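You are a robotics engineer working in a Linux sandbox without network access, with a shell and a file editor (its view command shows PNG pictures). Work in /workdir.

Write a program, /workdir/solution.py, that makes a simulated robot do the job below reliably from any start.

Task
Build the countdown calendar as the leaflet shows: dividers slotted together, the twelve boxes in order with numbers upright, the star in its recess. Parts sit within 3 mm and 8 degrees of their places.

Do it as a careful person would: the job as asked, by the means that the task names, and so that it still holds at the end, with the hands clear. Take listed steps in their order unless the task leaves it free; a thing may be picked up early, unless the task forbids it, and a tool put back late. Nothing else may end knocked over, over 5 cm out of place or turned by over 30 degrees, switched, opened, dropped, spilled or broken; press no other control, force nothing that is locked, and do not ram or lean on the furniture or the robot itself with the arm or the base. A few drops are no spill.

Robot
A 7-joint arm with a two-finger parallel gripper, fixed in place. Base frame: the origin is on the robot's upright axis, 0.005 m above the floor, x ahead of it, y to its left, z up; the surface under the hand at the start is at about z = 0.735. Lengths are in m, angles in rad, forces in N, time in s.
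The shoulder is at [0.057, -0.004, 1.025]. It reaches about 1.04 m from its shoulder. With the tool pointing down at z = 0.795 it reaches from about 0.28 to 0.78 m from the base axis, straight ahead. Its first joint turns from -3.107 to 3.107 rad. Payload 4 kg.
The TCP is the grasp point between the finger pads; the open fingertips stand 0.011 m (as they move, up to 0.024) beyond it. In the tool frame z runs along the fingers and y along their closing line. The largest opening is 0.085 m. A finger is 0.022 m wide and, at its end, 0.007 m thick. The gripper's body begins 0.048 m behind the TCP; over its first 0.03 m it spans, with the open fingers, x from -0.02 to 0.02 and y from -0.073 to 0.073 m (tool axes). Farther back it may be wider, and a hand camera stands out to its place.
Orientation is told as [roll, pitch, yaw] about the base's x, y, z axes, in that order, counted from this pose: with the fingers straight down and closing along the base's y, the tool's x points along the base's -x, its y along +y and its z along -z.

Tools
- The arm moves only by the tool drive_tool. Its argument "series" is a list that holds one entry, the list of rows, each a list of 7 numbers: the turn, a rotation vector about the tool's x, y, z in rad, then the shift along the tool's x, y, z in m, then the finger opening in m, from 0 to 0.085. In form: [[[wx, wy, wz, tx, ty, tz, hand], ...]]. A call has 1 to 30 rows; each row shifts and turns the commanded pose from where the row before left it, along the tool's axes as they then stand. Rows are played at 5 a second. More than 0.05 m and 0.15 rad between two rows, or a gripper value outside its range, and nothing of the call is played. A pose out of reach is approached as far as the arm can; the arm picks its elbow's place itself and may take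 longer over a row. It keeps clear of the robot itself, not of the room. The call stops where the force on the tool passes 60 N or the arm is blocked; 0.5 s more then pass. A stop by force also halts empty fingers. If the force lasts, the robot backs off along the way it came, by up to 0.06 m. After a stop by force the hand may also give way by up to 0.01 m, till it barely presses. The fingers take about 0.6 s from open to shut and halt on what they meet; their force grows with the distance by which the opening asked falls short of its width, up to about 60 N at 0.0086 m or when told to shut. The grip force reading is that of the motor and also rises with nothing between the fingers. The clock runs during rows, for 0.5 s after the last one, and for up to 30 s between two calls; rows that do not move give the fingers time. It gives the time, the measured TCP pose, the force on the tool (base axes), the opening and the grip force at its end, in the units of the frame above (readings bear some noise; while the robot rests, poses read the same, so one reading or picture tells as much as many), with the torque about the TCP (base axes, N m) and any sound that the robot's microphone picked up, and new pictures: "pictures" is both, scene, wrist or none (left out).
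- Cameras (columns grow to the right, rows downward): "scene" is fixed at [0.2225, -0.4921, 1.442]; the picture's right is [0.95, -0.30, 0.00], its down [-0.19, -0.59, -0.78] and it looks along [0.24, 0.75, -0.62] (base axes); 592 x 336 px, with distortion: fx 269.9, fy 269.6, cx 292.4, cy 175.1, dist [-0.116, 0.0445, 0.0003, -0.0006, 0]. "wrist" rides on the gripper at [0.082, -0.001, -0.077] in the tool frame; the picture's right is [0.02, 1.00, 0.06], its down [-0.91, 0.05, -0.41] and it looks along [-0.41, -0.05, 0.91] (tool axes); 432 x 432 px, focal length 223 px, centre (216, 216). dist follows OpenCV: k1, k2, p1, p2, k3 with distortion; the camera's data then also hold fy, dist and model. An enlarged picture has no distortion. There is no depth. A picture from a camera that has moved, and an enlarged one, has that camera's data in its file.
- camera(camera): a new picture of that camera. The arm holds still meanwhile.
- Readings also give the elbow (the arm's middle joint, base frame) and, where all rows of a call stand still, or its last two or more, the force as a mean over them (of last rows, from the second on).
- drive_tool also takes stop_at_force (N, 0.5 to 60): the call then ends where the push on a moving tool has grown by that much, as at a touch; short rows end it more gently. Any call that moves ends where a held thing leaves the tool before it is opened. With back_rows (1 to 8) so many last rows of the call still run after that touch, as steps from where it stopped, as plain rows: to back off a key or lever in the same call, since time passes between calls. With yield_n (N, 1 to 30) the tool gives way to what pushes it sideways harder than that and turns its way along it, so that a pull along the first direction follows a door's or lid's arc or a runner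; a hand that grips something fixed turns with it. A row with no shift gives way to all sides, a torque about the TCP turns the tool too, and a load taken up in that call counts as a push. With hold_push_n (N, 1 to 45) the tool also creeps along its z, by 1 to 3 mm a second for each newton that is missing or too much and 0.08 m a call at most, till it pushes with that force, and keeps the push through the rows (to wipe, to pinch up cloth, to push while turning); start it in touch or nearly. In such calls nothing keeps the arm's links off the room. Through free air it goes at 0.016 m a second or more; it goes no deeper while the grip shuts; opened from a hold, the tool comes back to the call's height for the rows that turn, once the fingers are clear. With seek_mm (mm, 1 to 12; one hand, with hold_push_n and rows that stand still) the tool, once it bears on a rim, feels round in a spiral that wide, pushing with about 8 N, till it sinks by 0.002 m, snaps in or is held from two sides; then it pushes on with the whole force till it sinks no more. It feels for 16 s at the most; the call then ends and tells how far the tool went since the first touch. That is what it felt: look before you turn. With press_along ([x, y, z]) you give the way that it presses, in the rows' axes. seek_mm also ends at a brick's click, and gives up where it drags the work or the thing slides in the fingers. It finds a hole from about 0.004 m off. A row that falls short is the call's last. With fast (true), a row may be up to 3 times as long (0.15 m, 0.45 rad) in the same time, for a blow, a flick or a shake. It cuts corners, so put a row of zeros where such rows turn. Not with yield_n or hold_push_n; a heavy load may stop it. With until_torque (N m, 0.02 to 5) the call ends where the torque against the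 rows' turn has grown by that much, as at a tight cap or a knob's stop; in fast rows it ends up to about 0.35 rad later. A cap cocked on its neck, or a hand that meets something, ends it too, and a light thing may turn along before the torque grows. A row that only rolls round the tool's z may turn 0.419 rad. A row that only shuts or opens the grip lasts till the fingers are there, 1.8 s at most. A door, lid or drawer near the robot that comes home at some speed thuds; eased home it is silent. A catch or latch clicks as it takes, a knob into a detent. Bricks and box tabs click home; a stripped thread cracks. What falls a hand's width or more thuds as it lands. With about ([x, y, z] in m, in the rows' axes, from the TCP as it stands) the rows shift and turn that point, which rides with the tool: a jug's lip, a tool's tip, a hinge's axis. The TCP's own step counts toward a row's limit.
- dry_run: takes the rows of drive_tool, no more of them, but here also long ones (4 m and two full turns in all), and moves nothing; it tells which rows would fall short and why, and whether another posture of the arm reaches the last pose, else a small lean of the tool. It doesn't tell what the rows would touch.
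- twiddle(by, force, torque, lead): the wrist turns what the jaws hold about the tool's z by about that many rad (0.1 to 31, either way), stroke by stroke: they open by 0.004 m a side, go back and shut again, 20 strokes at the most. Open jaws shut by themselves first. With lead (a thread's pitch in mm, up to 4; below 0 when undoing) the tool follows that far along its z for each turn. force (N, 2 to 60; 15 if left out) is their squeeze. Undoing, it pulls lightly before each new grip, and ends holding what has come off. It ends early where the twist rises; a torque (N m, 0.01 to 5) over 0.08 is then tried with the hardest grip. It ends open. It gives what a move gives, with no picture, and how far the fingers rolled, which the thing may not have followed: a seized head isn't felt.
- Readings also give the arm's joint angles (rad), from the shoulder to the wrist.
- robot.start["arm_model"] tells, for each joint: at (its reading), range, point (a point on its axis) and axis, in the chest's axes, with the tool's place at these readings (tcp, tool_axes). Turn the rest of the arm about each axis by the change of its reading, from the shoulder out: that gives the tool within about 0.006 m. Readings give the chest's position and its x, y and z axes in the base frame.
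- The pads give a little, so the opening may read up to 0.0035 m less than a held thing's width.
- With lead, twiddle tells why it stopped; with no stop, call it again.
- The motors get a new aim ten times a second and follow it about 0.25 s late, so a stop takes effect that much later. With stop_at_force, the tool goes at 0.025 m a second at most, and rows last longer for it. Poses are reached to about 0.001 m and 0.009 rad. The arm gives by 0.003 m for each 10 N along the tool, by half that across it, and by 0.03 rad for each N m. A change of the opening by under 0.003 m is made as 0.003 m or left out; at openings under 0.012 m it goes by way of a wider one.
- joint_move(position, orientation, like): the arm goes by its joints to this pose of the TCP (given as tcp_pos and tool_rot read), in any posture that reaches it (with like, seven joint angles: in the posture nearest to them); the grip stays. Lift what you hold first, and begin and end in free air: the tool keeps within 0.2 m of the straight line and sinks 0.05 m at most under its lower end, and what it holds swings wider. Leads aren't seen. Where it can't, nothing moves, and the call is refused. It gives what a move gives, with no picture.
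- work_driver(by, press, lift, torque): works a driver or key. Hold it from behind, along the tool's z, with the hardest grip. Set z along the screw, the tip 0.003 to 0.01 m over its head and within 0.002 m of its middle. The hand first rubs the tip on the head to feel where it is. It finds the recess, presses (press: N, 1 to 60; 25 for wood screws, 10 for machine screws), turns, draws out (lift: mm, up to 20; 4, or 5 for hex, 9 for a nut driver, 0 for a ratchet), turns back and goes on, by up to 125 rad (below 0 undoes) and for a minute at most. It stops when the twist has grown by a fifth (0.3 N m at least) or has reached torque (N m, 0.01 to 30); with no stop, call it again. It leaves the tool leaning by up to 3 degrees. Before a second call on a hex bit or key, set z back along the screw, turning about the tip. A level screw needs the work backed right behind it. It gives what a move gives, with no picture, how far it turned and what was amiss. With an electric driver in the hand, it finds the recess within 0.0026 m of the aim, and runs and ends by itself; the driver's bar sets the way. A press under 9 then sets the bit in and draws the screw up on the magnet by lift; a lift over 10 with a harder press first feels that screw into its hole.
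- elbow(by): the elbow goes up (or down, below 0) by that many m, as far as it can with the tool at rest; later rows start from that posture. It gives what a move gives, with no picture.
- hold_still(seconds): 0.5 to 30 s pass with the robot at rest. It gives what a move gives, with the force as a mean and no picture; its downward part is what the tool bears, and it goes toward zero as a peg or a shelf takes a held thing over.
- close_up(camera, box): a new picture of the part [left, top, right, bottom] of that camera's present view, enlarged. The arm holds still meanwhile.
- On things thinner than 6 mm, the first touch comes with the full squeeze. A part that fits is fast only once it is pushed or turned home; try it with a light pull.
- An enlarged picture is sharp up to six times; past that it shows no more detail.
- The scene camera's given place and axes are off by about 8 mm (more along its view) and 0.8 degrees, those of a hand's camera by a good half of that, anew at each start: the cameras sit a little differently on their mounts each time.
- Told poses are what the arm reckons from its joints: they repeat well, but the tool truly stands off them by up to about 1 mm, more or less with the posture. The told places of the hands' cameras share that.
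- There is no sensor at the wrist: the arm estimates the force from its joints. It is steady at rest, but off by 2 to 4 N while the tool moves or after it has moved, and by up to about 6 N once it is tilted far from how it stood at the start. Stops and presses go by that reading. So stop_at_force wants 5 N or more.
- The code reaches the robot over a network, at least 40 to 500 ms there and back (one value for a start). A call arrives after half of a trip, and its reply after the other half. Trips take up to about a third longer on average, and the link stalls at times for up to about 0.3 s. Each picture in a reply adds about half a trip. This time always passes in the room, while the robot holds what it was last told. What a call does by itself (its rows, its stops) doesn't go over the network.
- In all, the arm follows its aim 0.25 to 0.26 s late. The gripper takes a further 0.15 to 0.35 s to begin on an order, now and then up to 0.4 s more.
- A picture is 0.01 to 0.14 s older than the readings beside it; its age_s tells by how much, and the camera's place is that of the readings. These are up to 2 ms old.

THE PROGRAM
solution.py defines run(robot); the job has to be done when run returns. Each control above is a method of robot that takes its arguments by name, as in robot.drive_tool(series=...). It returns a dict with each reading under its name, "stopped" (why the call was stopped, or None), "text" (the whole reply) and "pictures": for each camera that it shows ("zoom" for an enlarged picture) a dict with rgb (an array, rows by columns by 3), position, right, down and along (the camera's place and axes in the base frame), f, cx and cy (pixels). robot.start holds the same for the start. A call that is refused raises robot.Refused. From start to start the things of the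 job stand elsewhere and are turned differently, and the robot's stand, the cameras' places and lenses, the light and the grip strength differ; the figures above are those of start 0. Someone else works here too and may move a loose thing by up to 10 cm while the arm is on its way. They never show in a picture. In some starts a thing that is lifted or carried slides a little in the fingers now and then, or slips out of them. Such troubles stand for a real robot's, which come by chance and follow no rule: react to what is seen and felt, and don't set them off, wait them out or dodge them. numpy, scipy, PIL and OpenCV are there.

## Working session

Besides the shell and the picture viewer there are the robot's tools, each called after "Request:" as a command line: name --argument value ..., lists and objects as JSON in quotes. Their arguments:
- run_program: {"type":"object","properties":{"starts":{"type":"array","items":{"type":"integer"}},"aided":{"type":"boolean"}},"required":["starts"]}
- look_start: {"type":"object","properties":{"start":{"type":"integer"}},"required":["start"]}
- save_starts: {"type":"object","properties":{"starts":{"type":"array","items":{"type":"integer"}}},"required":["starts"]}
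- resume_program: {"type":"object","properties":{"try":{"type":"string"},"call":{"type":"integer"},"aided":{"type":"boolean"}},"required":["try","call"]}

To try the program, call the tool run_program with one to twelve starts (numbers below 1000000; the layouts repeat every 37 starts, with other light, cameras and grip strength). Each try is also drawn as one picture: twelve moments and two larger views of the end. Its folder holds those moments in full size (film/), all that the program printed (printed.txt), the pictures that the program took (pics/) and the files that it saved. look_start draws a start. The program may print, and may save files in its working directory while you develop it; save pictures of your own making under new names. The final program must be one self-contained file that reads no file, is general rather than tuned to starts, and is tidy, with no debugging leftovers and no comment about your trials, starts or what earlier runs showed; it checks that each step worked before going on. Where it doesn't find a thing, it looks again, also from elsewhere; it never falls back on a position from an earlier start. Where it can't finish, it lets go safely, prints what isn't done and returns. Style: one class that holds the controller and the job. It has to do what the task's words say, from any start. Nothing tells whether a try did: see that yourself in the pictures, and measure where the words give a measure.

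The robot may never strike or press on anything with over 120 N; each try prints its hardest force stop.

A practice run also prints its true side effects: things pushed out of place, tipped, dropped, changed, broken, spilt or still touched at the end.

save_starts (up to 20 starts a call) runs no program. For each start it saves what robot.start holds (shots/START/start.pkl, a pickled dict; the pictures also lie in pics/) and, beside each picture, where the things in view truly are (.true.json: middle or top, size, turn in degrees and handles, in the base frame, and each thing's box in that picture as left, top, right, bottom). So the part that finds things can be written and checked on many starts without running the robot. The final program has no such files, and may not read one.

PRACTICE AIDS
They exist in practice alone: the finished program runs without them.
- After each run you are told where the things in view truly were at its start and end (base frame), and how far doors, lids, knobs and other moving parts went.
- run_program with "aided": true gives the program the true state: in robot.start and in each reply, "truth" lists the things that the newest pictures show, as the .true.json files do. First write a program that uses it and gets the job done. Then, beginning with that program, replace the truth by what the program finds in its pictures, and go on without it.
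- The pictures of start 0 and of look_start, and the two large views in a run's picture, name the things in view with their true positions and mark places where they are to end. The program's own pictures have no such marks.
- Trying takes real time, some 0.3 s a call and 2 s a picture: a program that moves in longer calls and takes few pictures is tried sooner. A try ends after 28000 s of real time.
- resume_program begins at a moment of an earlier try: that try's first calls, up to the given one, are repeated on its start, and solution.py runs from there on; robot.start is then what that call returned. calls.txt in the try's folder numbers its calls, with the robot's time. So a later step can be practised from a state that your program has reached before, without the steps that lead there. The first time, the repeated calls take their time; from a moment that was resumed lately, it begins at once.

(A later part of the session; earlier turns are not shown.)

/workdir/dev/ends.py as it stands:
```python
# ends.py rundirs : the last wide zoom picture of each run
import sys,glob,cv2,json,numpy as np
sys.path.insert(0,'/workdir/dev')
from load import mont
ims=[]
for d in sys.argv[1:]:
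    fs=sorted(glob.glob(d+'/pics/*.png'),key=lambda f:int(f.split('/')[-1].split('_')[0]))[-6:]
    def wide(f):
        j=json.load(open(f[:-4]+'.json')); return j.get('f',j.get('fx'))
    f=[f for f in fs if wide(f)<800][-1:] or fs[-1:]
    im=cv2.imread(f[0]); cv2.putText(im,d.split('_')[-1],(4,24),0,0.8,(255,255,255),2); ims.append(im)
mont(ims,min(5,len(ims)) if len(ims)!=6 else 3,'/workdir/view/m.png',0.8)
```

Request:
run_program --starts '[166,167,168,169,170,171,172,173,174,175,180,197]'

```text
start 166: the program ran to its end; ended at 584 s after 365 calls; force stops 0; side effects: none; picture: runs/039_start166/film.png
truly, at the start (base frame, m): long divider middle [0.357, 0.498, 0.769], turned 129.0 degrees; long divider middle [0.398, 0.532, 0.769], turned 129.0 degrees; short divider middle [0.621, 0.134, 0.769], turned 129.0 degrees; short divider middle [0.655, 0.162, 0.769], turned 129.0 degrees; short divider middle [0.679, 0.173, 0.769], turned 132.0 degrees; green countdown box middle [0.603, 0.09, 0.775], turned 52.0 degrees; white countdown box middle [0.158, 0.468, 0.775], turned 27.0 degrees; gold countdown box middle [0.525, 0.061, 0.775], turned -92.0 degrees; pink countdown box middle [0.211, 0.402, 0.775], turned -37.0 degrees; blue countdown box middle [0.318, 0.226, 0.775], turned -177.0 degrees; red countdown box middle [0.511, 0.149, 0.775], turned 123.0 degrees; teal countdown box middle [0.407, 0.601, 0.772], turned 16.0 degrees; cream countdown box middle [0.76, 0.127, 0.775], turned 47.0 degrees; yellow countdown box middle [0.356, 0.397, 0.775], turned -54.0 degrees; purple countdown box middle [0.327, 0.452, 0.775], turned 95.0 degrees; silver countdown box middle [0.426, 0.109, 0.775], turned -165.0 degrees
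truly, at the end (base frame, m): long divider middle [0.473, 0.297, 0.773], turned 129.0 degrees; long divider middle [0.44, 0.27, 0.773], turned 129.0 degrees; short divider middle [0.429, 0.316, 0.773], turned -141.0 degrees; short divider middle [0.483, 0.25, 0.773], turned -141.0 degrees; short divider middle [0.456, 0.284, 0.773], turned -141.0 degrees; green countdown box middle [0.45, 0.36, 0.779], turned -50.0 degrees; white countdown box middle [0.477, 0.327, 0.779], turned -51.0 degrees; gold countdown box middle [0.503, 0.294, 0.779], turned -51.0 degrees; pink countdown box middle [0.53, 0.262, 0.779], turned -51.0 degrees; blue countdown box middle [0.416, 0.333, 0.779], turned -51.0 degrees; red countdown box middle [0.443, 0.3, 0.779], turned -51.0 degrees; teal countdown box middle [0.47, 0.267, 0.779], turned -51.0 degrees; cream countdown box middle [0.498, 0.233, 0.779], turned -51.0 degrees; yellow countdown box middle [0.383, 0.306, 0.779], turned -51.0 degrees; purple countdown box middle [0.41, 0.273, 0.779], turned -51.0 degrees; silver countdown box middle [0.436, 0.24, 0.779], turned -51.0 degrees

start 167: the program ran to its end; ended at 613 s after 379 calls; force stops 0; side effects: none; picture: runs/039_start167/film.png
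truly, at the start (base frame, m): long divider middle [0.393, 0.604, 0.767], turned 131.0 degrees; long divider middle [0.454, 0.632, 0.767], turned 128.0 degrees; short divider middle [0.667, 0.268, 0.767], turned 130.0 degrees; short divider middle [0.686, 0.291, 0.767], turned 131.0 degrees; short divider middle [0.718, 0.318, 0.767], turned 131.0 degrees; green countdown box middle [0.568, 0.149, 0.772], turned 125.0 degrees; white countdown box middle [0.415, 0.307, 0.772], turned 5.0 degrees; gold countdown box middle [0.309, 0.594, 0.772], turned 98.0 degrees; pink countdown box middle [0.336, 0.39, 0.772], turned -136.0 degrees; blue countdown box middle [0.392, 0.497, 0.772], turned 17.0 degrees; red countdown box middle [0.603, 0.214, 0.772], turned 114.0 degrees; teal countdown box middle [0.174, 0.515, 0.769], turned -37.0 degrees; cream countdown box middle [0.816, 0.276, 0.767], turned 58.0 degrees; yellow countdown box middle [0.285, 0.532, 0.772], turned -123.0 degrees; purple countdown box middle [0.533, 0.243, 0.772], turned -55.0 degrees; silver countdown box middle [0.324, 0.457, 0.772], turned 104.0 degrees
truly, at the end (base frame, m): long divider middle [0.509, 0.415, 0.77], turned 131.0 degrees; long divider middle [0.478, 0.389, 0.77], turned 131.0 degrees; short divider middle [0.466, 0.433, 0.77], turned -139.0 degrees; short divider middle [0.52, 0.371, 0.77], turned -139.0 degrees; short divider middle [0.493, 0.402, 0.77], turned -139.0 degrees; green countdown box middle [0.484, 0.476, 0.776], turned -49.0 degrees; white countdown box middle [0.511, 0.444, 0.776], turned -50.0 degrees; gold countdown box middle [0.538, 0.413, 0.776], turned -49.0 degrees; pink countdown box middle [0.564, 0.382, 0.776], turned -49.0 degrees; blue countdown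 box middle [0.453, 0.449, 0.776], turned -49.0 degrees; red countdown box middle [0.48, 0.418, 0.776], turned -49.0 degrees; teal countdown box middle [0.507, 0.386, 0.776], turned -49.0 degrees; cream countdown box middle [0.534, 0.356, 0.776], turned -49.0 degrees; yellow countdown box middle [0.422, 0.422, 0.776], turned -50.0 degrees; purple countdown box middle [0.45, 0.391, 0.776], turned -49.0 degrees; silver countdown box middle [0.476, 0.36, 0.776], turned -49.0 degrees

start 168: the program ran to its end; ended at 687 s after 394 calls; force stops 0; side effects: none; picture: runs/039_start168/film.png
truly, at the start (base frame, m): long divider middle [0.495, 0.472, 0.762], turned 120.0 degrees; long divider middle [0.54, 0.498, 0.762], turned 120.0 degrees; short divider middle [0.698, 0.104, 0.762], turned 124.0 degrees; short divider middle [0.741, 0.118, 0.762], turned 115.0 degrees; short divider middle [0.764, 0.131, 0.762], turned 120.0 degrees; green countdown box middle [0.608, 0.114, 0.768], turned 40.0 degrees; white countdown box middle [0.616, -0.064, 0.768], turned 73.0 degrees; gold countdown box middle [0.418, 0.265, 0.768], turned -149.0 degrees; pink countdown box middle [0.377, 0.511, 0.768], turned -51.0 degrees; blue countdown box middle [0.491, 0.076, 0.768], turned -103.0 degrees; red countdown box middle [0.351, 0.402, 0.768], turned 31.0 degrees; teal countdown box middle [0.524, 0.589, 0.768], turned 10.0 degrees; cream countdown box middle [0.786, -0.078, 0.762], turned -134.0 degrees; yellow countdown box middle [0.474, 0.15, 0.768], turned 176.0 degrees; purple countdown box middle [0.839, 0.15, 0.762], turned -63.0 degrees; silver countdown box middle [0.436, 0.418, 0.768], turned 149.0 degrees
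truly, at the end (base frame, m): long divider middle [0.576, 0.265, 0.766], turned 120.0 degrees; long divider middle [0.54, 0.244, 0.766], turned 120.0 degrees; short divider middle [0.537, 0.29, 0.766], turned -150.0 degrees; short divider middle [0.579, 0.219, 0.766], turned -150.0 degrees; short divider middle [0.558, 0.254, 0.766], turned -150.0 degrees; green countdown box middle [0.562, 0.328, 0.772], turned -59.0 degrees; white countdown box middle [0.583, 0.293, 0.772], turned -60.0 degrees; gold countdown box middle [0.603, 0.258, 0.772], turned -60.0 degrees; pink countdown box middle [0.625, 0.222, 0.772], turned -59.0 degrees; blue countdown box middle [0.527, 0.308, 0.772], turned -60.0 degrees; red countdown box middle [0.547, 0.272, 0.772], turned -60.0 degrees; teal countdown box middle [0.568, 0.237, 0.772], turned -60.0 degrees; cream countdown box middle [0.589, 0.202, 0.772], turned -59.0 degrees; yellow countdown box middle [0.491, 0.287, 0.772], turned -60.0 degrees; purple countdown box middle [0.512, 0.251, 0.772], turned -60.0 degrees; silver countdown box middle [0.533, 0.216, 0.772], turned -60.0 degrees
box 2: the fingers missed it

start 169: the program ran to its end; ended at 996 s after 563 calls; force stops 0; side effects: none; picture: runs/039_start169/film.png
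truly, at the start (base frame, m): long divider middle [0.271, 0.703, 0.764], turned 145.0 degrees; long divider middle [0.302, 0.748, 0.764], turned 145.0 degrees; short divider middle [0.634, 0.423, 0.764], turned 145.0 degrees; short divider middle [0.673, 0.466, 0.764], turned 147.0 degrees; short divider middle [0.679, 0.486, 0.764], turned 145.0 degrees; green countdown box middle [0.474, 0.356, 0.77], turned 175.0 degrees; white countdown box middle [0.225, 0.612, 0.77], turned 88.0 degrees; gold countdown box middle [0.652, 0.331, 0.77], turned -117.0 degrees; pink countdown box middle [0.29, 0.561, 0.77], turned 144.0 degrees; blue countdown box middle [0.651, 0.209, 0.77], turned -6.0 degrees; red countdown box middle [0.405, 0.395, 0.77], turned 177.0 degrees; teal countdown box middle [0.087, 0.683, 0.77], turned -134.0 degrees; cream countdown box middle [0.27, 0.501, 0.77], turned 176.0 degrees; yellow countdown box middle [0.182, 0.557, 0.77], turned 121.0 degrees; purple countdown box middle [0.057, 0.592, 0.77], turned 123.0 degrees; silver countdown box middle [0.546, 0.305, 0.77], turned -94.0 degrees
truly, at the end (base frame, m): long divider middle [0.443, 0.54, 0.768], turned 145.0 degrees; long divider middle [0.418, 0.504, 0.768], turned -34.0 degrees; short divider middle [0.394, 0.547, 0.768], turned -124.0 degrees; short divider middle [0.466, 0.497, 0.768], turned -124.0 degrees; short divider middle [0.43, 0.522, 0.768], turned -124.0 degrees; green countdown box middle [0.401, 0.595, 0.774], turned -34.0 degrees; white countdown box middle [0.437, 0.57, 0.774], turned -34.0 degrees; gold countdown box middle [0.473, 0.546, 0.774], turned -34.0 degrees; pink countdown box middle [0.509, 0.52, 0.774], turned -35.0 degrees; blue countdown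 box middle [0.376, 0.559, 0.774], turned -34.0 degrees; red countdown box middle [0.411, 0.535, 0.774], turned -34.0 degrees; teal countdown box middle [0.449, 0.51, 0.774], turned -34.0 degrees; cream countdown box middle [0.484, 0.485, 0.774], turned -34.0 degrees; yellow countdown box middle [0.351, 0.523, 0.774], turned -34.0 degrees; purple countdown box middle [0.388, 0.498, 0.774], turned -34.0 degrees; silver countdown box middle [0.424, 0.474, 0.774], turned -34.0 degrees
Stopped: a part won't go into its place. Not done: star.

start 170: the program ran to its end; ended at 827 s after 502 calls; force stops 0; side effects: none; picture: runs/039_start170/film.png
truly, at the start (base frame, m): long divider middle [0.359, 0.609, 0.75], turned 122.0 degrees; long divider middle [0.403, 0.636, 0.75], turned 122.0 degrees; short divider middle [0.575, 0.237, 0.75], turned 123.0 degrees; short divider middle [0.602, 0.254, 0.75], turned 122.0 degrees; short divider middle [0.651, 0.28, 0.75], turned 124.0 degrees; green countdown box middle [0.646, 0.335, 0.753], turned -158.0 degrees; white countdown box middle [0.281, 0.37, 0.756], turned 65.0 degrees; gold countdown box middle [0.241, 0.559, 0.756], turned 170.0 degrees; pink countdown box middle [0.309, 0.524, 0.756], turned -66.0 degrees; blue countdown box middle [0.537, 0.187, 0.756], turned 6.0 degrees; red countdown box middle [0.362, 0.236, 0.756], turned -124.0 degrees; teal countdown box middle [0.293, 0.632, 0.756], turned 11.0 degrees; cream countdown box middle [0.136, 0.609, 0.756], turned 3.0 degrees; yellow countdown box middle [0.427, 0.159, 0.756], turned 117.0 degrees; purple countdown box middle [0.468, 0.089, 0.756], turned -77.0 degrees; silver countdown box middle [0.237, 0.484, 0.756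], turned 38.0 degrees
truly, at the end (base frame, m): long divider middle [0.44, 0.4, 0.754], turned 121.0 degrees; long divider middle [0.405, 0.379, 0.754], turned -59.0 degrees; short divider middle [0.401, 0.425, 0.754], turned -149.0 degrees; short divider middle [0.444, 0.355, 0.754], turned -149.0 degrees; short divider middle [0.423, 0.39, 0.754], turned 31.0 degrees; green countdown box middle [0.426, 0.463, 0.759], turned -59.0 degrees; white countdown box middle [0.446, 0.429, 0.759], turned -59.0 degrees; gold countdown box middle [0.468, 0.393, 0.759], turned -58.0 degrees; pink countdown box middle [0.49, 0.358, 0.759], turned -61.0 degrees; blue countdown box middle [0.391, 0.442, 0.759], turned -59.0 degrees; red countdown box middle [0.413, 0.407, 0.759], turned -59.0 degrees; teal countdown box middle [0.433, 0.372, 0.759], turned -58.0 degrees; cream countdown box middle [0.455, 0.337, 0.759], turned -59.0 degrees; yellow countdown box middle [0.356, 0.421, 0.759], turned -59.0 degrees; purple countdown box middle [0.377, 0.385, 0.759], turned -59.0 degrees; silver countdown box middle [0.398, 0.351, 0.759], turned -59.0 degrees
long divider: it slipped out of the fingers
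short divider: it slipped out of the fingers

start 171: the program ran to its end; ended at 639 s after 371 calls; force stops 0; side effects: none; picture: runs/039_start171/film.png
truly, at the start (base frame, m): long divider middle [0.047, 0.644, 0.768], turned 148.0 degrees; long divider middle [0.075, 0.69, 0.768], turned 148.0 degrees; short divider middle [0.406, 0.406, 0.768], turned 144.0 degrees; short divider middle [0.435, 0.423, 0.768], turned 148.0 degrees; short divider middle [0.459, 0.46, 0.768], turned 148.0 degrees; green countdown box middle [0.158, 0.347, 0.774], turned -133.0 degrees; white countdown box middle [-0.114, 0.604, 0.774], turned -151.0 degrees; gold countdown box middle [-0.156, 0.553, 0.774], turned 38.0 degrees; pink countdown box middle [0.326, 0.302, 0.774], turned 58.0 degrees; blue countdown box middle [-0.036, 0.489, 0.774], turned 164.0 degrees; red countdown box middle [0.003, 0.552, 0.774], turned 65.0 degrees; teal countdown box middle [0.095, 0.41, 0.774], turned 102.0 degrees; cream countdown box middle [0.091, 0.552, 0.774], turned -49.0 degrees; yellow countdown box middle [0.212, 0.315, 0.774], turned -13.0 degrees; purple countdown box middle [0.421, 0.264, 0.774], turned 15.0 degrees; silver countdown box middle [0.048, 0.599, 0.774], turned -144.0 degrees
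truly, at the end (base frame, m): long divider middle [0.221, 0.493, 0.772], turned 148.0 degrees; long divider middle [0.198, 0.457, 0.772], turned 148.0 degrees; short divider middle [0.174, 0.498, 0.772], turned -122.0 degrees; short divider middle [0.246, 0.453, 0.772], turned -122.0 degrees; short divider middle [0.21, 0.475, 0.772], turned -122.0 degrees; green countdown box middle [0.179, 0.545, 0.778], turned -32.0 degrees; white countdown box middle [0.214, 0.522, 0.778], turned -32.0 degrees; gold countdown box middle [0.25, 0.5, 0.778], turned -32.0 degrees; pink countdown box middle [0.287, 0.478, 0.778], turned -32.0 degrees; blue countdown box middle [0.156, 0.509, 0.778], turned -32.0 degrees; red countdown box middle [0.192, 0.487, 0.778], turned -32.0 degrees; teal countdown box middle [0.229, 0.464, 0.778], turned -32.0 degrees; cream countdown box middle [0.264, 0.442, 0.778], turned -31.0 degrees; yellow countdown box middle [0.134, 0.473, 0.778], turned -32.0 degrees; purple countdown box middle [0.169, 0.451, 0.778], turned -32.0 degrees; silver countdown box middle [0.205, 0.427, 0.778], turned -32.0 degrees

start 172: the program ran to its end; ended at 534 s after 384 calls; force stops 0; side effects: none; picture: runs/039_start172/film.png
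truly, at the start (base frame, m): long divider middle [0.522, 0.363, 0.763], turned 91.0 degrees; long divider middle [0.589, 0.375, 0.763], turned 95.0 degrees; short divider middle [0.549, -0.078, 0.763], turned 95.0 degrees; short divider middle [0.573, -0.079, 0.763], turned 100.0 degrees; short divider middle [0.624, -0.075, 0.763], turned 96.0 degrees; green countdown box middle [0.46, -0.146, 0.769], turned 6.0 degrees; white countdown box middle [0.493, -0.228, 0.769], turned 68.0 degrees; gold countdown box middle [0.42, 0.355, 0.769], turned -37.0 degrees; pink countdown box middle [0.359, 0.372, 0.769], turned 55.0 degrees; blue countdown box middle [0.354, 0.086, 0.769], turned -65.0 degrees; red countdown box middle [0.372, 0.311, 0.769], turned 104.0 degrees; teal countdown box middle [0.478, 0.315, 0.769], turned -79.0 degrees; cream countdown box middle [0.526, 0.49, 0.769], turned -42.0 degrees; yellow countdown box middle [0.378, -0.09, 0.769], turned 99.0 degrees; purple countdown box middle [0.484, -0.013, 0.769], turned -136.0 degrees; silver countdown box middle [0.374, 0.193, 0.769], turned -88.0 degrees
truly, at the end (base frame, m): long divider middle [0.519, 0.139, 0.767], turned 95.0 degrees; long divider middle [0.476, 0.136, 0.767], turned 95.0 degrees; short divider middle [0.493, 0.18, 0.767], turned -175.0 degrees; short divider middle [0.501, 0.095, 0.767], turned -175.0 degrees; short divider middle [0.497, 0.138, 0.767], turned -175.0 degrees; green countdown box middle [0.534, 0.205, 0.773], turned -85.0 degrees; white countdown box middle [0.538, 0.163, 0.773], turned -85.0 degrees; gold countdown box middle [0.542, 0.12, 0.773], turned -85.0 degrees; pink countdown box middle [0.546, 0.077, 0.773], turned -85.0 degrees; blue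 countdown box middle [0.492, 0.201, 0.773], turned -85.0 degrees; red countdown box middle [0.495, 0.159, 0.773], turned -85.0 degrees; teal countdown box middle [0.499, 0.117, 0.773], turned -85.0 degrees; cream countdown box middle [0.503, 0.074, 0.773], turned -85.0 degrees; yellow countdown box middle [0.449, 0.198, 0.773], turned -85.0 degrees; purple countdown box middle [0.453, 0.155, 0.773], turned -84.0 degrees; silver countdown box middle [0.456, 0.113, 0.773], turned -85.0 degrees

start 173: the program ran to its end; ended at 504 s after 353 calls; force stops 0; side effects: none; picture: runs/039_start173/film.png
truly, at the start (base frame, m): long divider middle [0.517, 0.474, 0.754], turned 104.0 degrees; long divider middle [0.568, 0.486, 0.754], turned 104.0 degrees; short divider middle [0.598, 0.037, 0.754], turned 104.0 degrees; short divider middle [0.627, 0.044, 0.754], turned 100.0 degrees; short divider middle [0.682, 0.058, 0.754], turned 104.0 degrees; green countdown box middle [0.362, 0.289, 0.76], turned 156.0 degrees; white countdown box middle [0.419, 0.071, 0.76], turned 109.0 degrees; gold countdown box middle [0.597, -0.091, 0.76], turned 145.0 degrees; pink countdown box middle [0.4, 0.166, 0.76], turned -16.0 degrees; blue countdown box middle [0.467, -0.057, 0.76], turned 15.0 degrees; red countdown box middle [0.354, 0.421, 0.76], turned -143.0 degrees; teal countdown box middle [0.401, 0.238, 0.76], turned -66.0 degrees; cream countdown box middle [0.468, 0.52, 0.76], turned -176.0 degrees; yellow countdown box middle [0.504, 0.586, 0.76], turned -120.0 degrees; purple countdown box middle [0.466, 0.445, 0.76], turned 54.0 degrees; silver countdown box middle [0.475, 0.023, 0.76], turned -134.0 degrees
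truly, at the end (base frame, m): long divider middle [0.535, 0.245, 0.758], turned 103.0 degrees; long divider middle [0.494, 0.236, 0.758], turned 104.0 degrees; short divider middle [0.504, 0.282, 0.758], turned -166.0 degrees; short divider middle [0.524, 0.2, 0.758], turned -166.0 degrees; short divider middle [0.514, 0.241, 0.758], turned -167.0 degrees; green countdown box middle [0.54, 0.312, 0.764], turned -77.0 degrees; white countdown box middle [0.55, 0.27, 0.764], turned -77.0 degrees; gold countdown box middle [0.56, 0.23, 0.764], turned -77.0 degrees; pink countdown box middle [0.57, 0.189, 0.764], turned -77.0 degrees; blue countdown box middle [0.5, 0.303, 0.764], turned -77.0 degrees; red countdown box middle [0.509, 0.261, 0.764], turned -77.0 degrees; teal countdown box middle [0.519, 0.22, 0.764], turned -77.0 degrees; cream countdown box middle [0.529, 0.179, 0.764], turned -76.0 degrees; yellow countdown box middle [0.458, 0.292, 0.764], turned -77.0 degrees; purple countdown box middle [0.469, 0.251, 0.764], turned -76.0 degrees; silver countdown box middle [0.478, 0.211, 0.764], turned -76.0 degrees

start 174: the program ran to its end; ended at 556 s after 376 calls; force stops 0; side effects: none; picture: runs/039_start174/film.png
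truly, at the start (base frame, m): long divider middle [0.201, 0.632, 0.77], turned 136.0 degrees; long divider middle [0.217, 0.688, 0.77], turned 143.0 degrees; short divider middle [0.513, 0.316, 0.77], turned 138.0 degrees; short divider middle [0.551, 0.37, 0.77], turned 139.0 degrees; short divider middle [0.573, 0.391, 0.77], turned 136.0 degrees; green countdown box middle [0.414, 0.326, 0.776], turned -165.0 degrees; white countdown box middle [0.184, 0.577, 0.776], turned -102.0 degrees; gold countdown box middle [0.637, 0.262, 0.776], turned 56.0 degrees; pink countdown box middle [0.101, 0.491, 0.776], turned -172.0 degrees; blue countdown box middle [0.026, 0.645, 0.776], turned -40.0 degrees; red countdown box middle [0.355, 0.29, 0.776], turned 44.0 degrees; teal countdown box middle [0.256, 0.735, 0.774], turned -116.0 degrees; cream countdown box middle [0.171, 0.42, 0.776], turned 120.0 degrees; yellow countdown box middle [0.55, 0.16, 0.776], turned 18.0 degrees; purple countdown box middle [0.411, 0.228, 0.776], turned -105.0 degrees; silver countdown box middle [0.464, 0.273, 0.776], turned 123.0 degrees
truly, at the end (base frame, m): long divider middle [0.347, 0.475, 0.774], turned 139.0 degrees; long divider middle [0.318, 0.442, 0.774], turned 139.0 degrees; short divider middle [0.299, 0.487, 0.774], turned -131.0 degrees; short divider middle [0.365, 0.43, 0.774], turned -131.0 degrees; short divider middle [0.332, 0.458, 0.774], turned -131.0 degrees; green countdown box middle [0.311, 0.534, 0.78], turned -41.0 degrees; white countdown box middle [0.344, 0.506, 0.78], turned -41.0 degrees; gold countdown box middle [0.377, 0.477, 0.78], turned -41.0 degrees; pink countdown box middle [0.41, 0.448, 0.78], turned -41.0 degrees; blue countdown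 box middle [0.283, 0.501, 0.78], turned -41.0 degrees; red countdown box middle [0.316, 0.473, 0.78], turned -42.0 degrees; teal countdown box middle [0.348, 0.444, 0.78], turned -41.0 degrees; cream countdown box middle [0.382, 0.416, 0.78], turned -41.0 degrees; yellow countdown box middle [0.254, 0.469, 0.78], turned -42.0 degrees; purple countdown box middle [0.286, 0.44, 0.78], turned -41.0 degrees; silver countdown box middle [0.32, 0.411, 0.78], turned -42.0 degrees

start 175: the program ran to its end; ended at 533 s after 367 calls; force stops 0; side effects: none; picture: runs/039_start175/film.png
truly, at the start (base frame, m): long divider middle [0.55, 0.433, 0.767], turned 102.0 degrees; long divider middle [0.587, 0.448, 0.767], turned 104.0 degrees; short divider middle [0.599, -0.031, 0.767], turned 112.0 degrees; short divider middle [0.648, -0.012, 0.767], turned 110.0 degrees; short divider middle [0.708, 0.01, 0.767], turned 104.0 degrees; green countdown box middle [0.495, -0.156, 0.773], turned 39.0 degrees; white countdown box middle [0.395, 0.242, 0.773], turned -129.0 degrees; gold countdown box middle [0.537, -0.018, 0.773], turned -44.0 degrees; pink countdown box middle [0.342, 0.389, 0.773], turned -56.0 degrees; blue countdown box middle [0.506, 0.337, 0.773], turned -132.0 degrees; red countdown box middle [0.467, -0.079, 0.773], turned 127.0 degrees; teal countdown box middle [0.291, 0.466, 0.771], turned 124.0 degrees; cream countdown box middle [0.518, 0.547, 0.773], turned -123.0 degrees; yellow countdown box middle [0.438, -0.018, 0.773], turned 135.0 degrees; purple countdown box middle [0.515, 0.049, 0.773], turned 109.0 degrees; silver countdown box middle [0.647, 0.47, 0.767], turned -95.0 degrees
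truly, at the end (base frame, m): long divider middle [0.555, 0.201, 0.771], turned 104.0 degrees; long divider middle [0.513, 0.19, 0.771], turned 104.0 degrees; short divider middle [0.523, 0.237, 0.771], turned -166.0 degrees; short divider middle [0.544, 0.154, 0.771], turned -166.0 degrees; short divider middle [0.534, 0.195, 0.771], turned -166.0 degrees; green countdown box middle [0.56, 0.269, 0.777], turned -76.0 degrees; white countdown box middle [0.571, 0.227, 0.777], turned -76.0 degrees; gold countdown box middle [0.581, 0.186, 0.777], turned -75.0 degrees; pink countdown box middle [0.592, 0.143, 0.777], turned -76.0 degrees; blue countdown box middle [0.517, 0.258, 0.777], turned -76.0 degrees; red countdown box middle [0.528, 0.216, 0.777], turned -76.0 degrees; teal countdown box middle [0.539, 0.175, 0.777], turned -76.0 degrees; cream countdown box middle [0.55, 0.133, 0.777], turned -76.0 degrees; yellow countdown box middle [0.475, 0.248, 0.777], turned -76.0 degrees; purple countdown box middle [0.486, 0.206, 0.777], turned -76.0 degrees; silver countdown box middle [0.497, 0.164, 0.777], turned -76.0 degrees
box 5: the fingers missed it

start 180: the program ran to its end; ended at 638 s after 382 calls; force stops 0; side effects: none; picture: runs/039_start180/film.png
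truly, at the start (base frame, m): long divider middle [0.202, 0.696, 0.752], turned 149.0 degrees; long divider middle [0.25, 0.746, 0.752], turned 143.0 degrees; short divider middle [0.564, 0.447, 0.752], turned 149.0 degrees; short divider middle [0.581, 0.473, 0.752], turned 149.0 degrees; short divider middle [0.613, 0.5, 0.752], turned 151.0 degrees; green countdown box middle [0.277, 0.436, 0.757], turned 108.0 degrees; white countdown box middle [0.099, 0.514, 0.757], turned -143.0 degrees; gold countdown box middle [0.23, 0.606, 0.757], turned -129.0 degrees; pink countdown box middle [0.018, 0.586, 0.757], turned -154.0 degrees; blue countdown box middle [0.474, 0.292, 0.757], turned 7.0 degrees; red countdown box middle [0.197, 0.465, 0.757], turned -1.0 degrees; teal countdown box middle [0.528, 0.369, 0.757], turned 172.0 degrees; cream countdown box middle [0.144, 0.533, 0.757], turned -106.0 degrees; yellow countdown box middle [0.473, 0.371, 0.757], turned 180.0 degrees; purple countdown box middle [0.37, 0.367, 0.757], turned 106.0 degrees; silver countdown box middle [0.188, 0.66, 0.757], turned 73.0 degrees
truly, at the end (base frame, m): long divider middle [0.374, 0.548, 0.756], turned 149.0 degrees; long divider middle [0.353, 0.513, 0.756], turned 149.0 degrees; short divider middle [0.327, 0.552, 0.756], turned -121.0 degrees; short divider middle [0.399, 0.509, 0.756], turned -121.0 degrees; short divider middle [0.363, 0.53, 0.756], turned -121.0 degrees; green countdown box middle [0.332, 0.599, 0.761], turned -31.0 degrees; white countdown box middle [0.367, 0.577, 0.761], turned -32.0 degrees; gold countdown box middle [0.403, 0.555, 0.761], turned -32.0 degrees; pink countdown box middle [0.439, 0.533, 0.761], turned -31.0 degrees; blue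 countdown box middle [0.31, 0.563, 0.761], turned -31.0 degrees; red countdown box middle [0.345, 0.542, 0.761], turned -31.0 degrees; teal countdown box middle [0.382, 0.52, 0.761], turned -32.0 degrees; cream countdown box middle [0.417, 0.498, 0.761], turned -31.0 degrees; yellow countdown box middle [0.288, 0.527, 0.761], turned -31.0 degrees; purple countdown box middle [0.323, 0.505, 0.761], turned -32.0 degrees; silver countdown box middle [0.36, 0.484, 0.761], turned -31.0 degrees

start 197: the program ran to its end; ended at 657 s after 378 calls; force stops 0; side effects: none; picture: runs/039_start197/film.png
truly, at the start (base frame, m): long divider middle [0.426, 0.616, 0.767], turned 132.0 degrees; long divider middle [0.446, 0.634, 0.767], turned 129.0 degrees; short divider middle [0.667, 0.255, 0.767], turned 129.0 degrees; short divider middle [0.7, 0.282, 0.767], turned 129.0 degrees; short divider middle [0.715, 0.31, 0.767], turned 133.0 degrees; green countdown box middle [0.632, 0.14, 0.773], turned 107.0 degrees; white countdown box middle [0.329, 0.608, 0.773], turned 71.0 degrees; gold countdown box middle [0.824, 0.196, 0.773], turned -92.0 degrees; pink countdown box middle [0.574, 0.172, 0.773], turned 132.0 degrees; blue countdown box middle [0.382, 0.352, 0.773], turned -154.0 degrees; red countdown box middle [0.598, 0.277, 0.773], turned -67.0 degrees; teal countdown box middle [0.24, 0.69, 0.767], turned 64.0 degrees; cream countdown box middle [0.272, 0.458, 0.773], turned -3.0 degrees; yellow countdown box middle [0.473, 0.257, 0.773], turned 78.0 degrees; purple countdown box middle [0.41, 0.523, 0.773], turned -89.0 degrees; silver countdown box middle [0.618, 0.212, 0.773], turned 107.0 degrees
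truly, at the end (base frame, m): long divider middle [0.524, 0.413, 0.771], turned 129.0 degrees; long divider middle [0.491, 0.387, 0.771], turned 129.0 degrees; short divider middle [0.481, 0.432, 0.771], turned -141.0 degrees; short divider middle [0.533, 0.368, 0.771], turned -141.0 degrees; short divider middle [0.507, 0.4, 0.771], turned -141.0 degrees; green countdown box middle [0.5, 0.475, 0.776], turned -51.0 degrees; white countdown box middle [0.526, 0.442, 0.776], turned -51.0 degrees; gold countdown box middle [0.553, 0.41, 0.776], turned -51.0 degrees; pink countdown box middle [0.58, 0.378, 0.776], turned -51.0 degrees; blue countdown box middle [0.468, 0.448, 0.776], turned -51.0 degrees; red countdown box middle [0.494, 0.416, 0.776], turned -51.0 degrees; teal countdown box middle [0.521, 0.384, 0.776], turned -51.0 degrees; cream countdown box middle [0.546, 0.352, 0.776], turned -51.0 degrees; yellow countdown box middle [0.435, 0.422, 0.776], turned -50.0 degrees; purple countdown box middle [0.462, 0.39, 0.776], turned -50.0 degrees; silver countdown box middle [0.488, 0.358, 0.776], turned -51.0 degrees
```

```bash
cd /workdir && python3 dev/ends.py runs/039_* && tail -215 runs/039_start169/calls.txt | cut -c1-150 | head -70; ls runs/039_start169/pics | grep png | tail -60 | tr '\n' ' '
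```

```text
349 631.9 s drive_tool
350 634.7 s drive_tool
351 635.0 s close_up
352 637.4 s drive_tool
353 637.7 s close_up
354 639.8 s drive_tool
355 641.8 s drive_tool
356 643.3 s drive_tool
357 644.8 s drive_tool
358 647.6 s drive_tool
359 648.0 s close_up
360 648.5 s camera
361 650.1 s drive_tool
362 651.4 s drive_tool
363 653.8 s drive_tool
364 655.4 s drive_tool
365 657.4 s drive_tool
366 659.1 s drive_tool
367 659.4 s close_up
368 662.6 s drive_tool
369 663.0 s close_up
370 665.0 s drive_tool
371 666.9 s drive_tool
372 668.5 s drive_tool
373 669.9 s drive_tool
374 674.2 s drive_tool
375 674.6 s close_up
376 675.1 s camera
377 676.8 s drive_tool
378 678.0 s drive_tool
379 679.2 s drive_tool
380 681.7 s drive_tool
381 683.3 s drive_tool
382 685.3 s drive_tool
383 687.8 s drive_tool
384 688.0 s close_up
385 690.9 s drive_tool
386 691.2 s close_up
387 693.2 s drive_tool
388 695.3 s drive_tool
389 696.9 s drive_tool
390 698.3 s drive_tool
391 701.8 s drive_tool
392 702.2 s close_up
393 705.8 s drive_tool
394 707.4 s drive_tool
395 709.4 s drive_tool
396 712.5 s drive_tool
397 712.8 s close_up
398 714.4 s drive_tool
399 716.4 s drive_tool
400 718.1 s drive_tool
401 719.5 s drive_tool
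402 721.6 s drive_tool
403 722.0 s close_up
404 725.8 s drive_tool
405 727.7 s drive_tool
406 729.7 s drive_tool
407 731.7 s drive_tool
408 732.1 s close_up
409 733.9 s drive_tool
410 736.0 s drive_tool
411 737.6 s drive_tool
412 739.0 s drive_tool
413 740.8 s drive_tool
414 741.1 s close_up
415 744.7 s drive_tool
416 746.1 s drive_tool
417 748.1 s drive_tool
418 750.1 s drive_tool
294_zoom.png 300_zoom.png 301_zoom.png 309_zoom.png 311_zoom.png 317_zoom.png 318_wrist.png 345_zoom.png 348_zoom.png 354_zoom.png 355_wrist.png 362_zoom.png 365_zoom.png 371_zoom.png 372_wrist.png 379_zoom.png 381_zoom.png 388_zoom.png 389_zoom.png 396_zoom.png 398_zoom.png 405_zoom.png 406_wrist.png 413_zoom.png 415_zoom.png 421_zoom.png 422_wrist.png 431_zoom.png 433_zoom.png 439_zoom.png 444_zoom.png 451_zoom.png 456_zoom.png 462_zoom.png 467_zoom.png 474_zoom.png 479_zoom.png 485_zoom.png 490_zoom.png 496_zoom.png 502_zoom.png 508_zoom.png 513_zoom.png 519_zoom.png 525_zoom.png 531_zoom.png 537_zoom.png 543_zoom.png 548_zoom.png 555_zoom.png 560_zoom.png 566_zoom.png 571_zoom.png 577_zoom.png 583_zoom.png 589_zoom.png 594_zoom.png 600_zoom.png 605_zoom.png 611_zoom.png 
```

View /workdir/view/m.png

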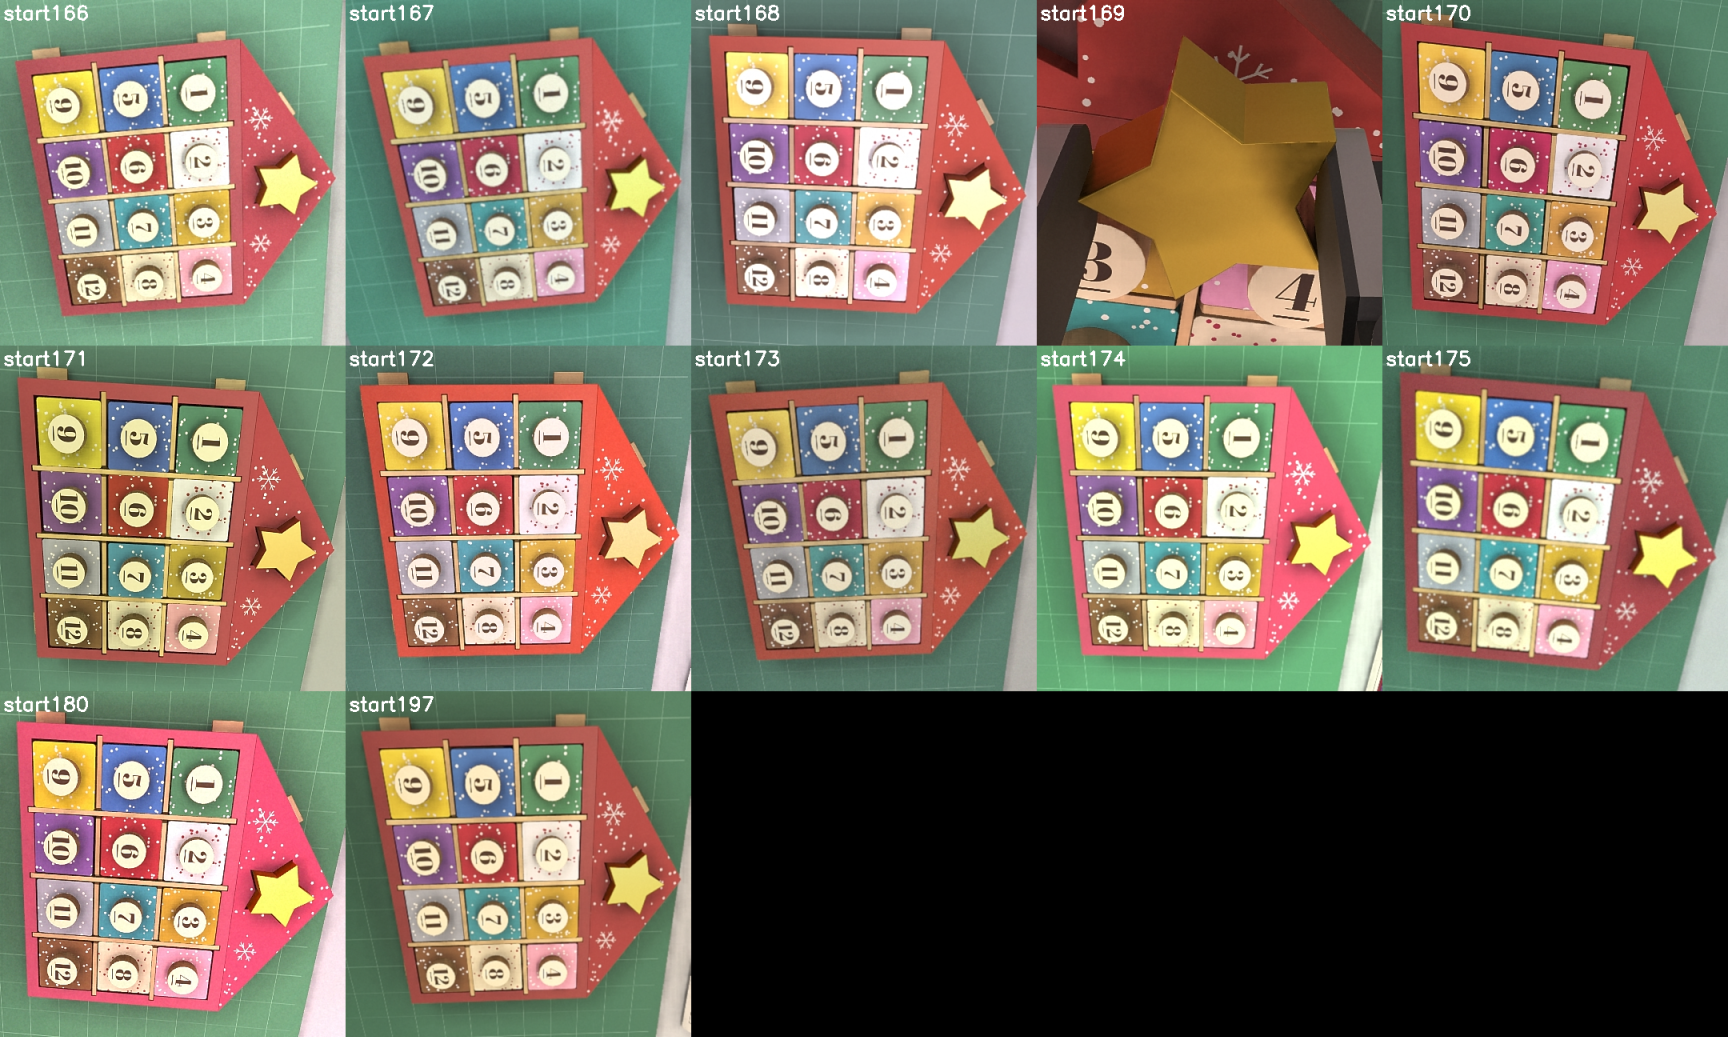

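View /workdir/runs/039_start169/film.png

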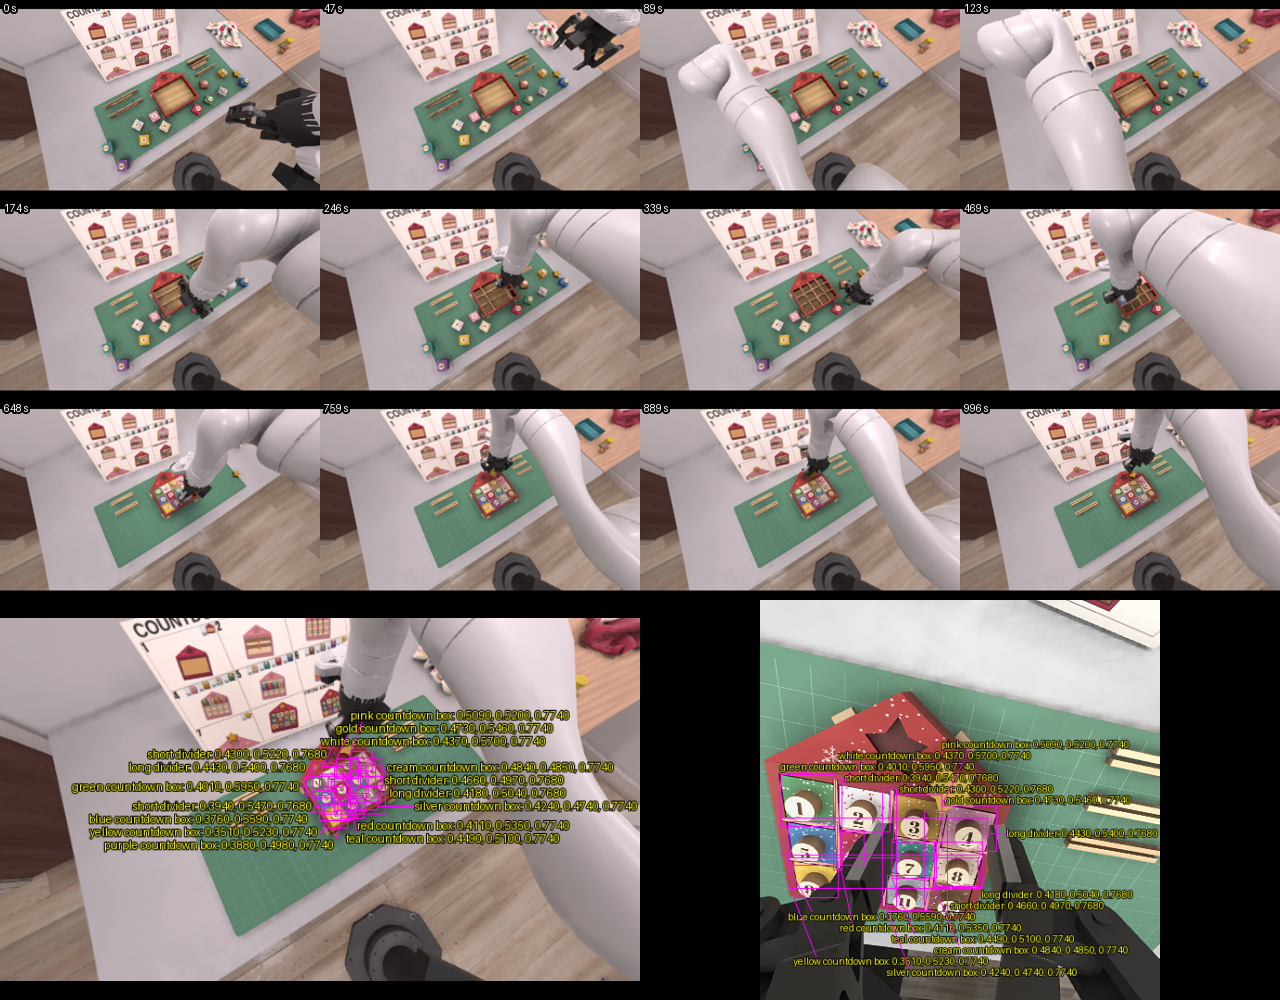

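```bash
cd /workdir && cat dev/t_plan.py | head -40; for d in runs/*_start{21,58,95,132}; do echo "== $d"; grep -a "calib" $d/log.txt 2>/dev/null | cut -c1-90; sed -n '/===== star/,$p' $d/log.txt 2>/dev/null | grep -a "grasp\|hold\|look\|sunk\|set down" | cut -c1-190 | head -12; done 2>&1 | tail -70
```

```text
import sys,time; sys.path.insert(0,'/workdir/dev')
from looks import *
from multiprocessing import Pool
cv2.setNumThreads(1)
def one(a):
    d,c=a.split(':'); c=int(c); d='/workdir/runs/'+d.replace('_','_start'); R,vs=load(d); b=builder(R); kind,T,s=logged(d,c)
    L=[l for l in R['extra']['lists'].values() if l['call']<=c][-1]; b.loose=[p for p in L['loose']]; b.placed=L['placed']
    lost=b.unlist(SimpleNamespace(kind=kind,number=0))
    if '028' in a: b.loose=[p for p in b.loose if p.kind!=kind]
    views=[v for v in vs if c-2<=v.call<=c and 'look_at' in v.by]; b.aim=views[-1].tool
    part=b.measure(kind,views,b.starts(lost,views,b.tray@T)[0]); g=b.plan_grasp(part,b.tray); tool,gap=g.tool,g.gap; ims=[]
    for v in views:
        im=cv2.resize(bgr(v.rgb),None,fx=2,fy=2)
        for p in project(v,b.obstacles(part)): cv2.circle(im,tuple(np.int32(p*2)),2,(0,0,255),-1)
        for s in (-1,1): cv2.polylines(im,[np.int32(project(v,place(tool,rectangle(.011,.0035,fingertip(gap))+[0,s*(gap/2+.0035),0]))*2)],True,(255,0,0),3)
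        cv2.putText(im,a,(4,40),0,1.3,(255,255,255),3); ims.append(im)
    return ims,a+" "+sol._LOG[-1]
if __name__=='__main__':
    with Pool(2) as p: out=p.map(one,sys.argv[1:],1)
    mont(sum([o[0] for o in out],[]),6,'/workdir/view/m.png',0.36); print("\n".join(o[1] for o in out))
== runs/010_start21
[15] calib [ 0.4299  0.521   0.7829 -0.6035  0.9945  0.0001  0.0068  0.0031 -0.0028 -0.003
== runs/013_start21
[15] calib [ 0.4299  0.521   0.7828 -0.6035  0.994  -0.0006  0.0065  0.0033 -0.0036 -0.001
== runs/014_start58
[14] calib [ 0.4297  0.5211  0.7826 -0.6023  0.9917  0.0023 -0.0014 -0.0009 -0.0087  0.005
== runs/021_start95
[14] calib [ 0.429   0.5209  0.7825 -0.6153  0.996   0.0025 -0.0003 -0.0012  0.004  -0.004
== runs/028_start95
[14] calib [ 0.429   0.5209  0.7826 -0.6127  0.9954  0.0025 -0.0005 -0.0011  0.0034 -0.003
== runs/029_start95
[14] calib [ 0.429   0.5209  0.7825 -0.6137  0.9955  0.0026 -0.0006 -0.0012  0.0031 -0.004
== runs/030_start95
[14] calib [ 0.429   0.5209  0.7825 -0.6131  0.9953  0.0026 -0.0004 -0.0011  0.0038 -0.003
== runs/031_start132
[14] calib [ 0.4294  0.5212  0.7825 -0.6049  0.9927 -0.0001 -0.0007  0.0098  0.0007  0.012
== runs/033_start132
```

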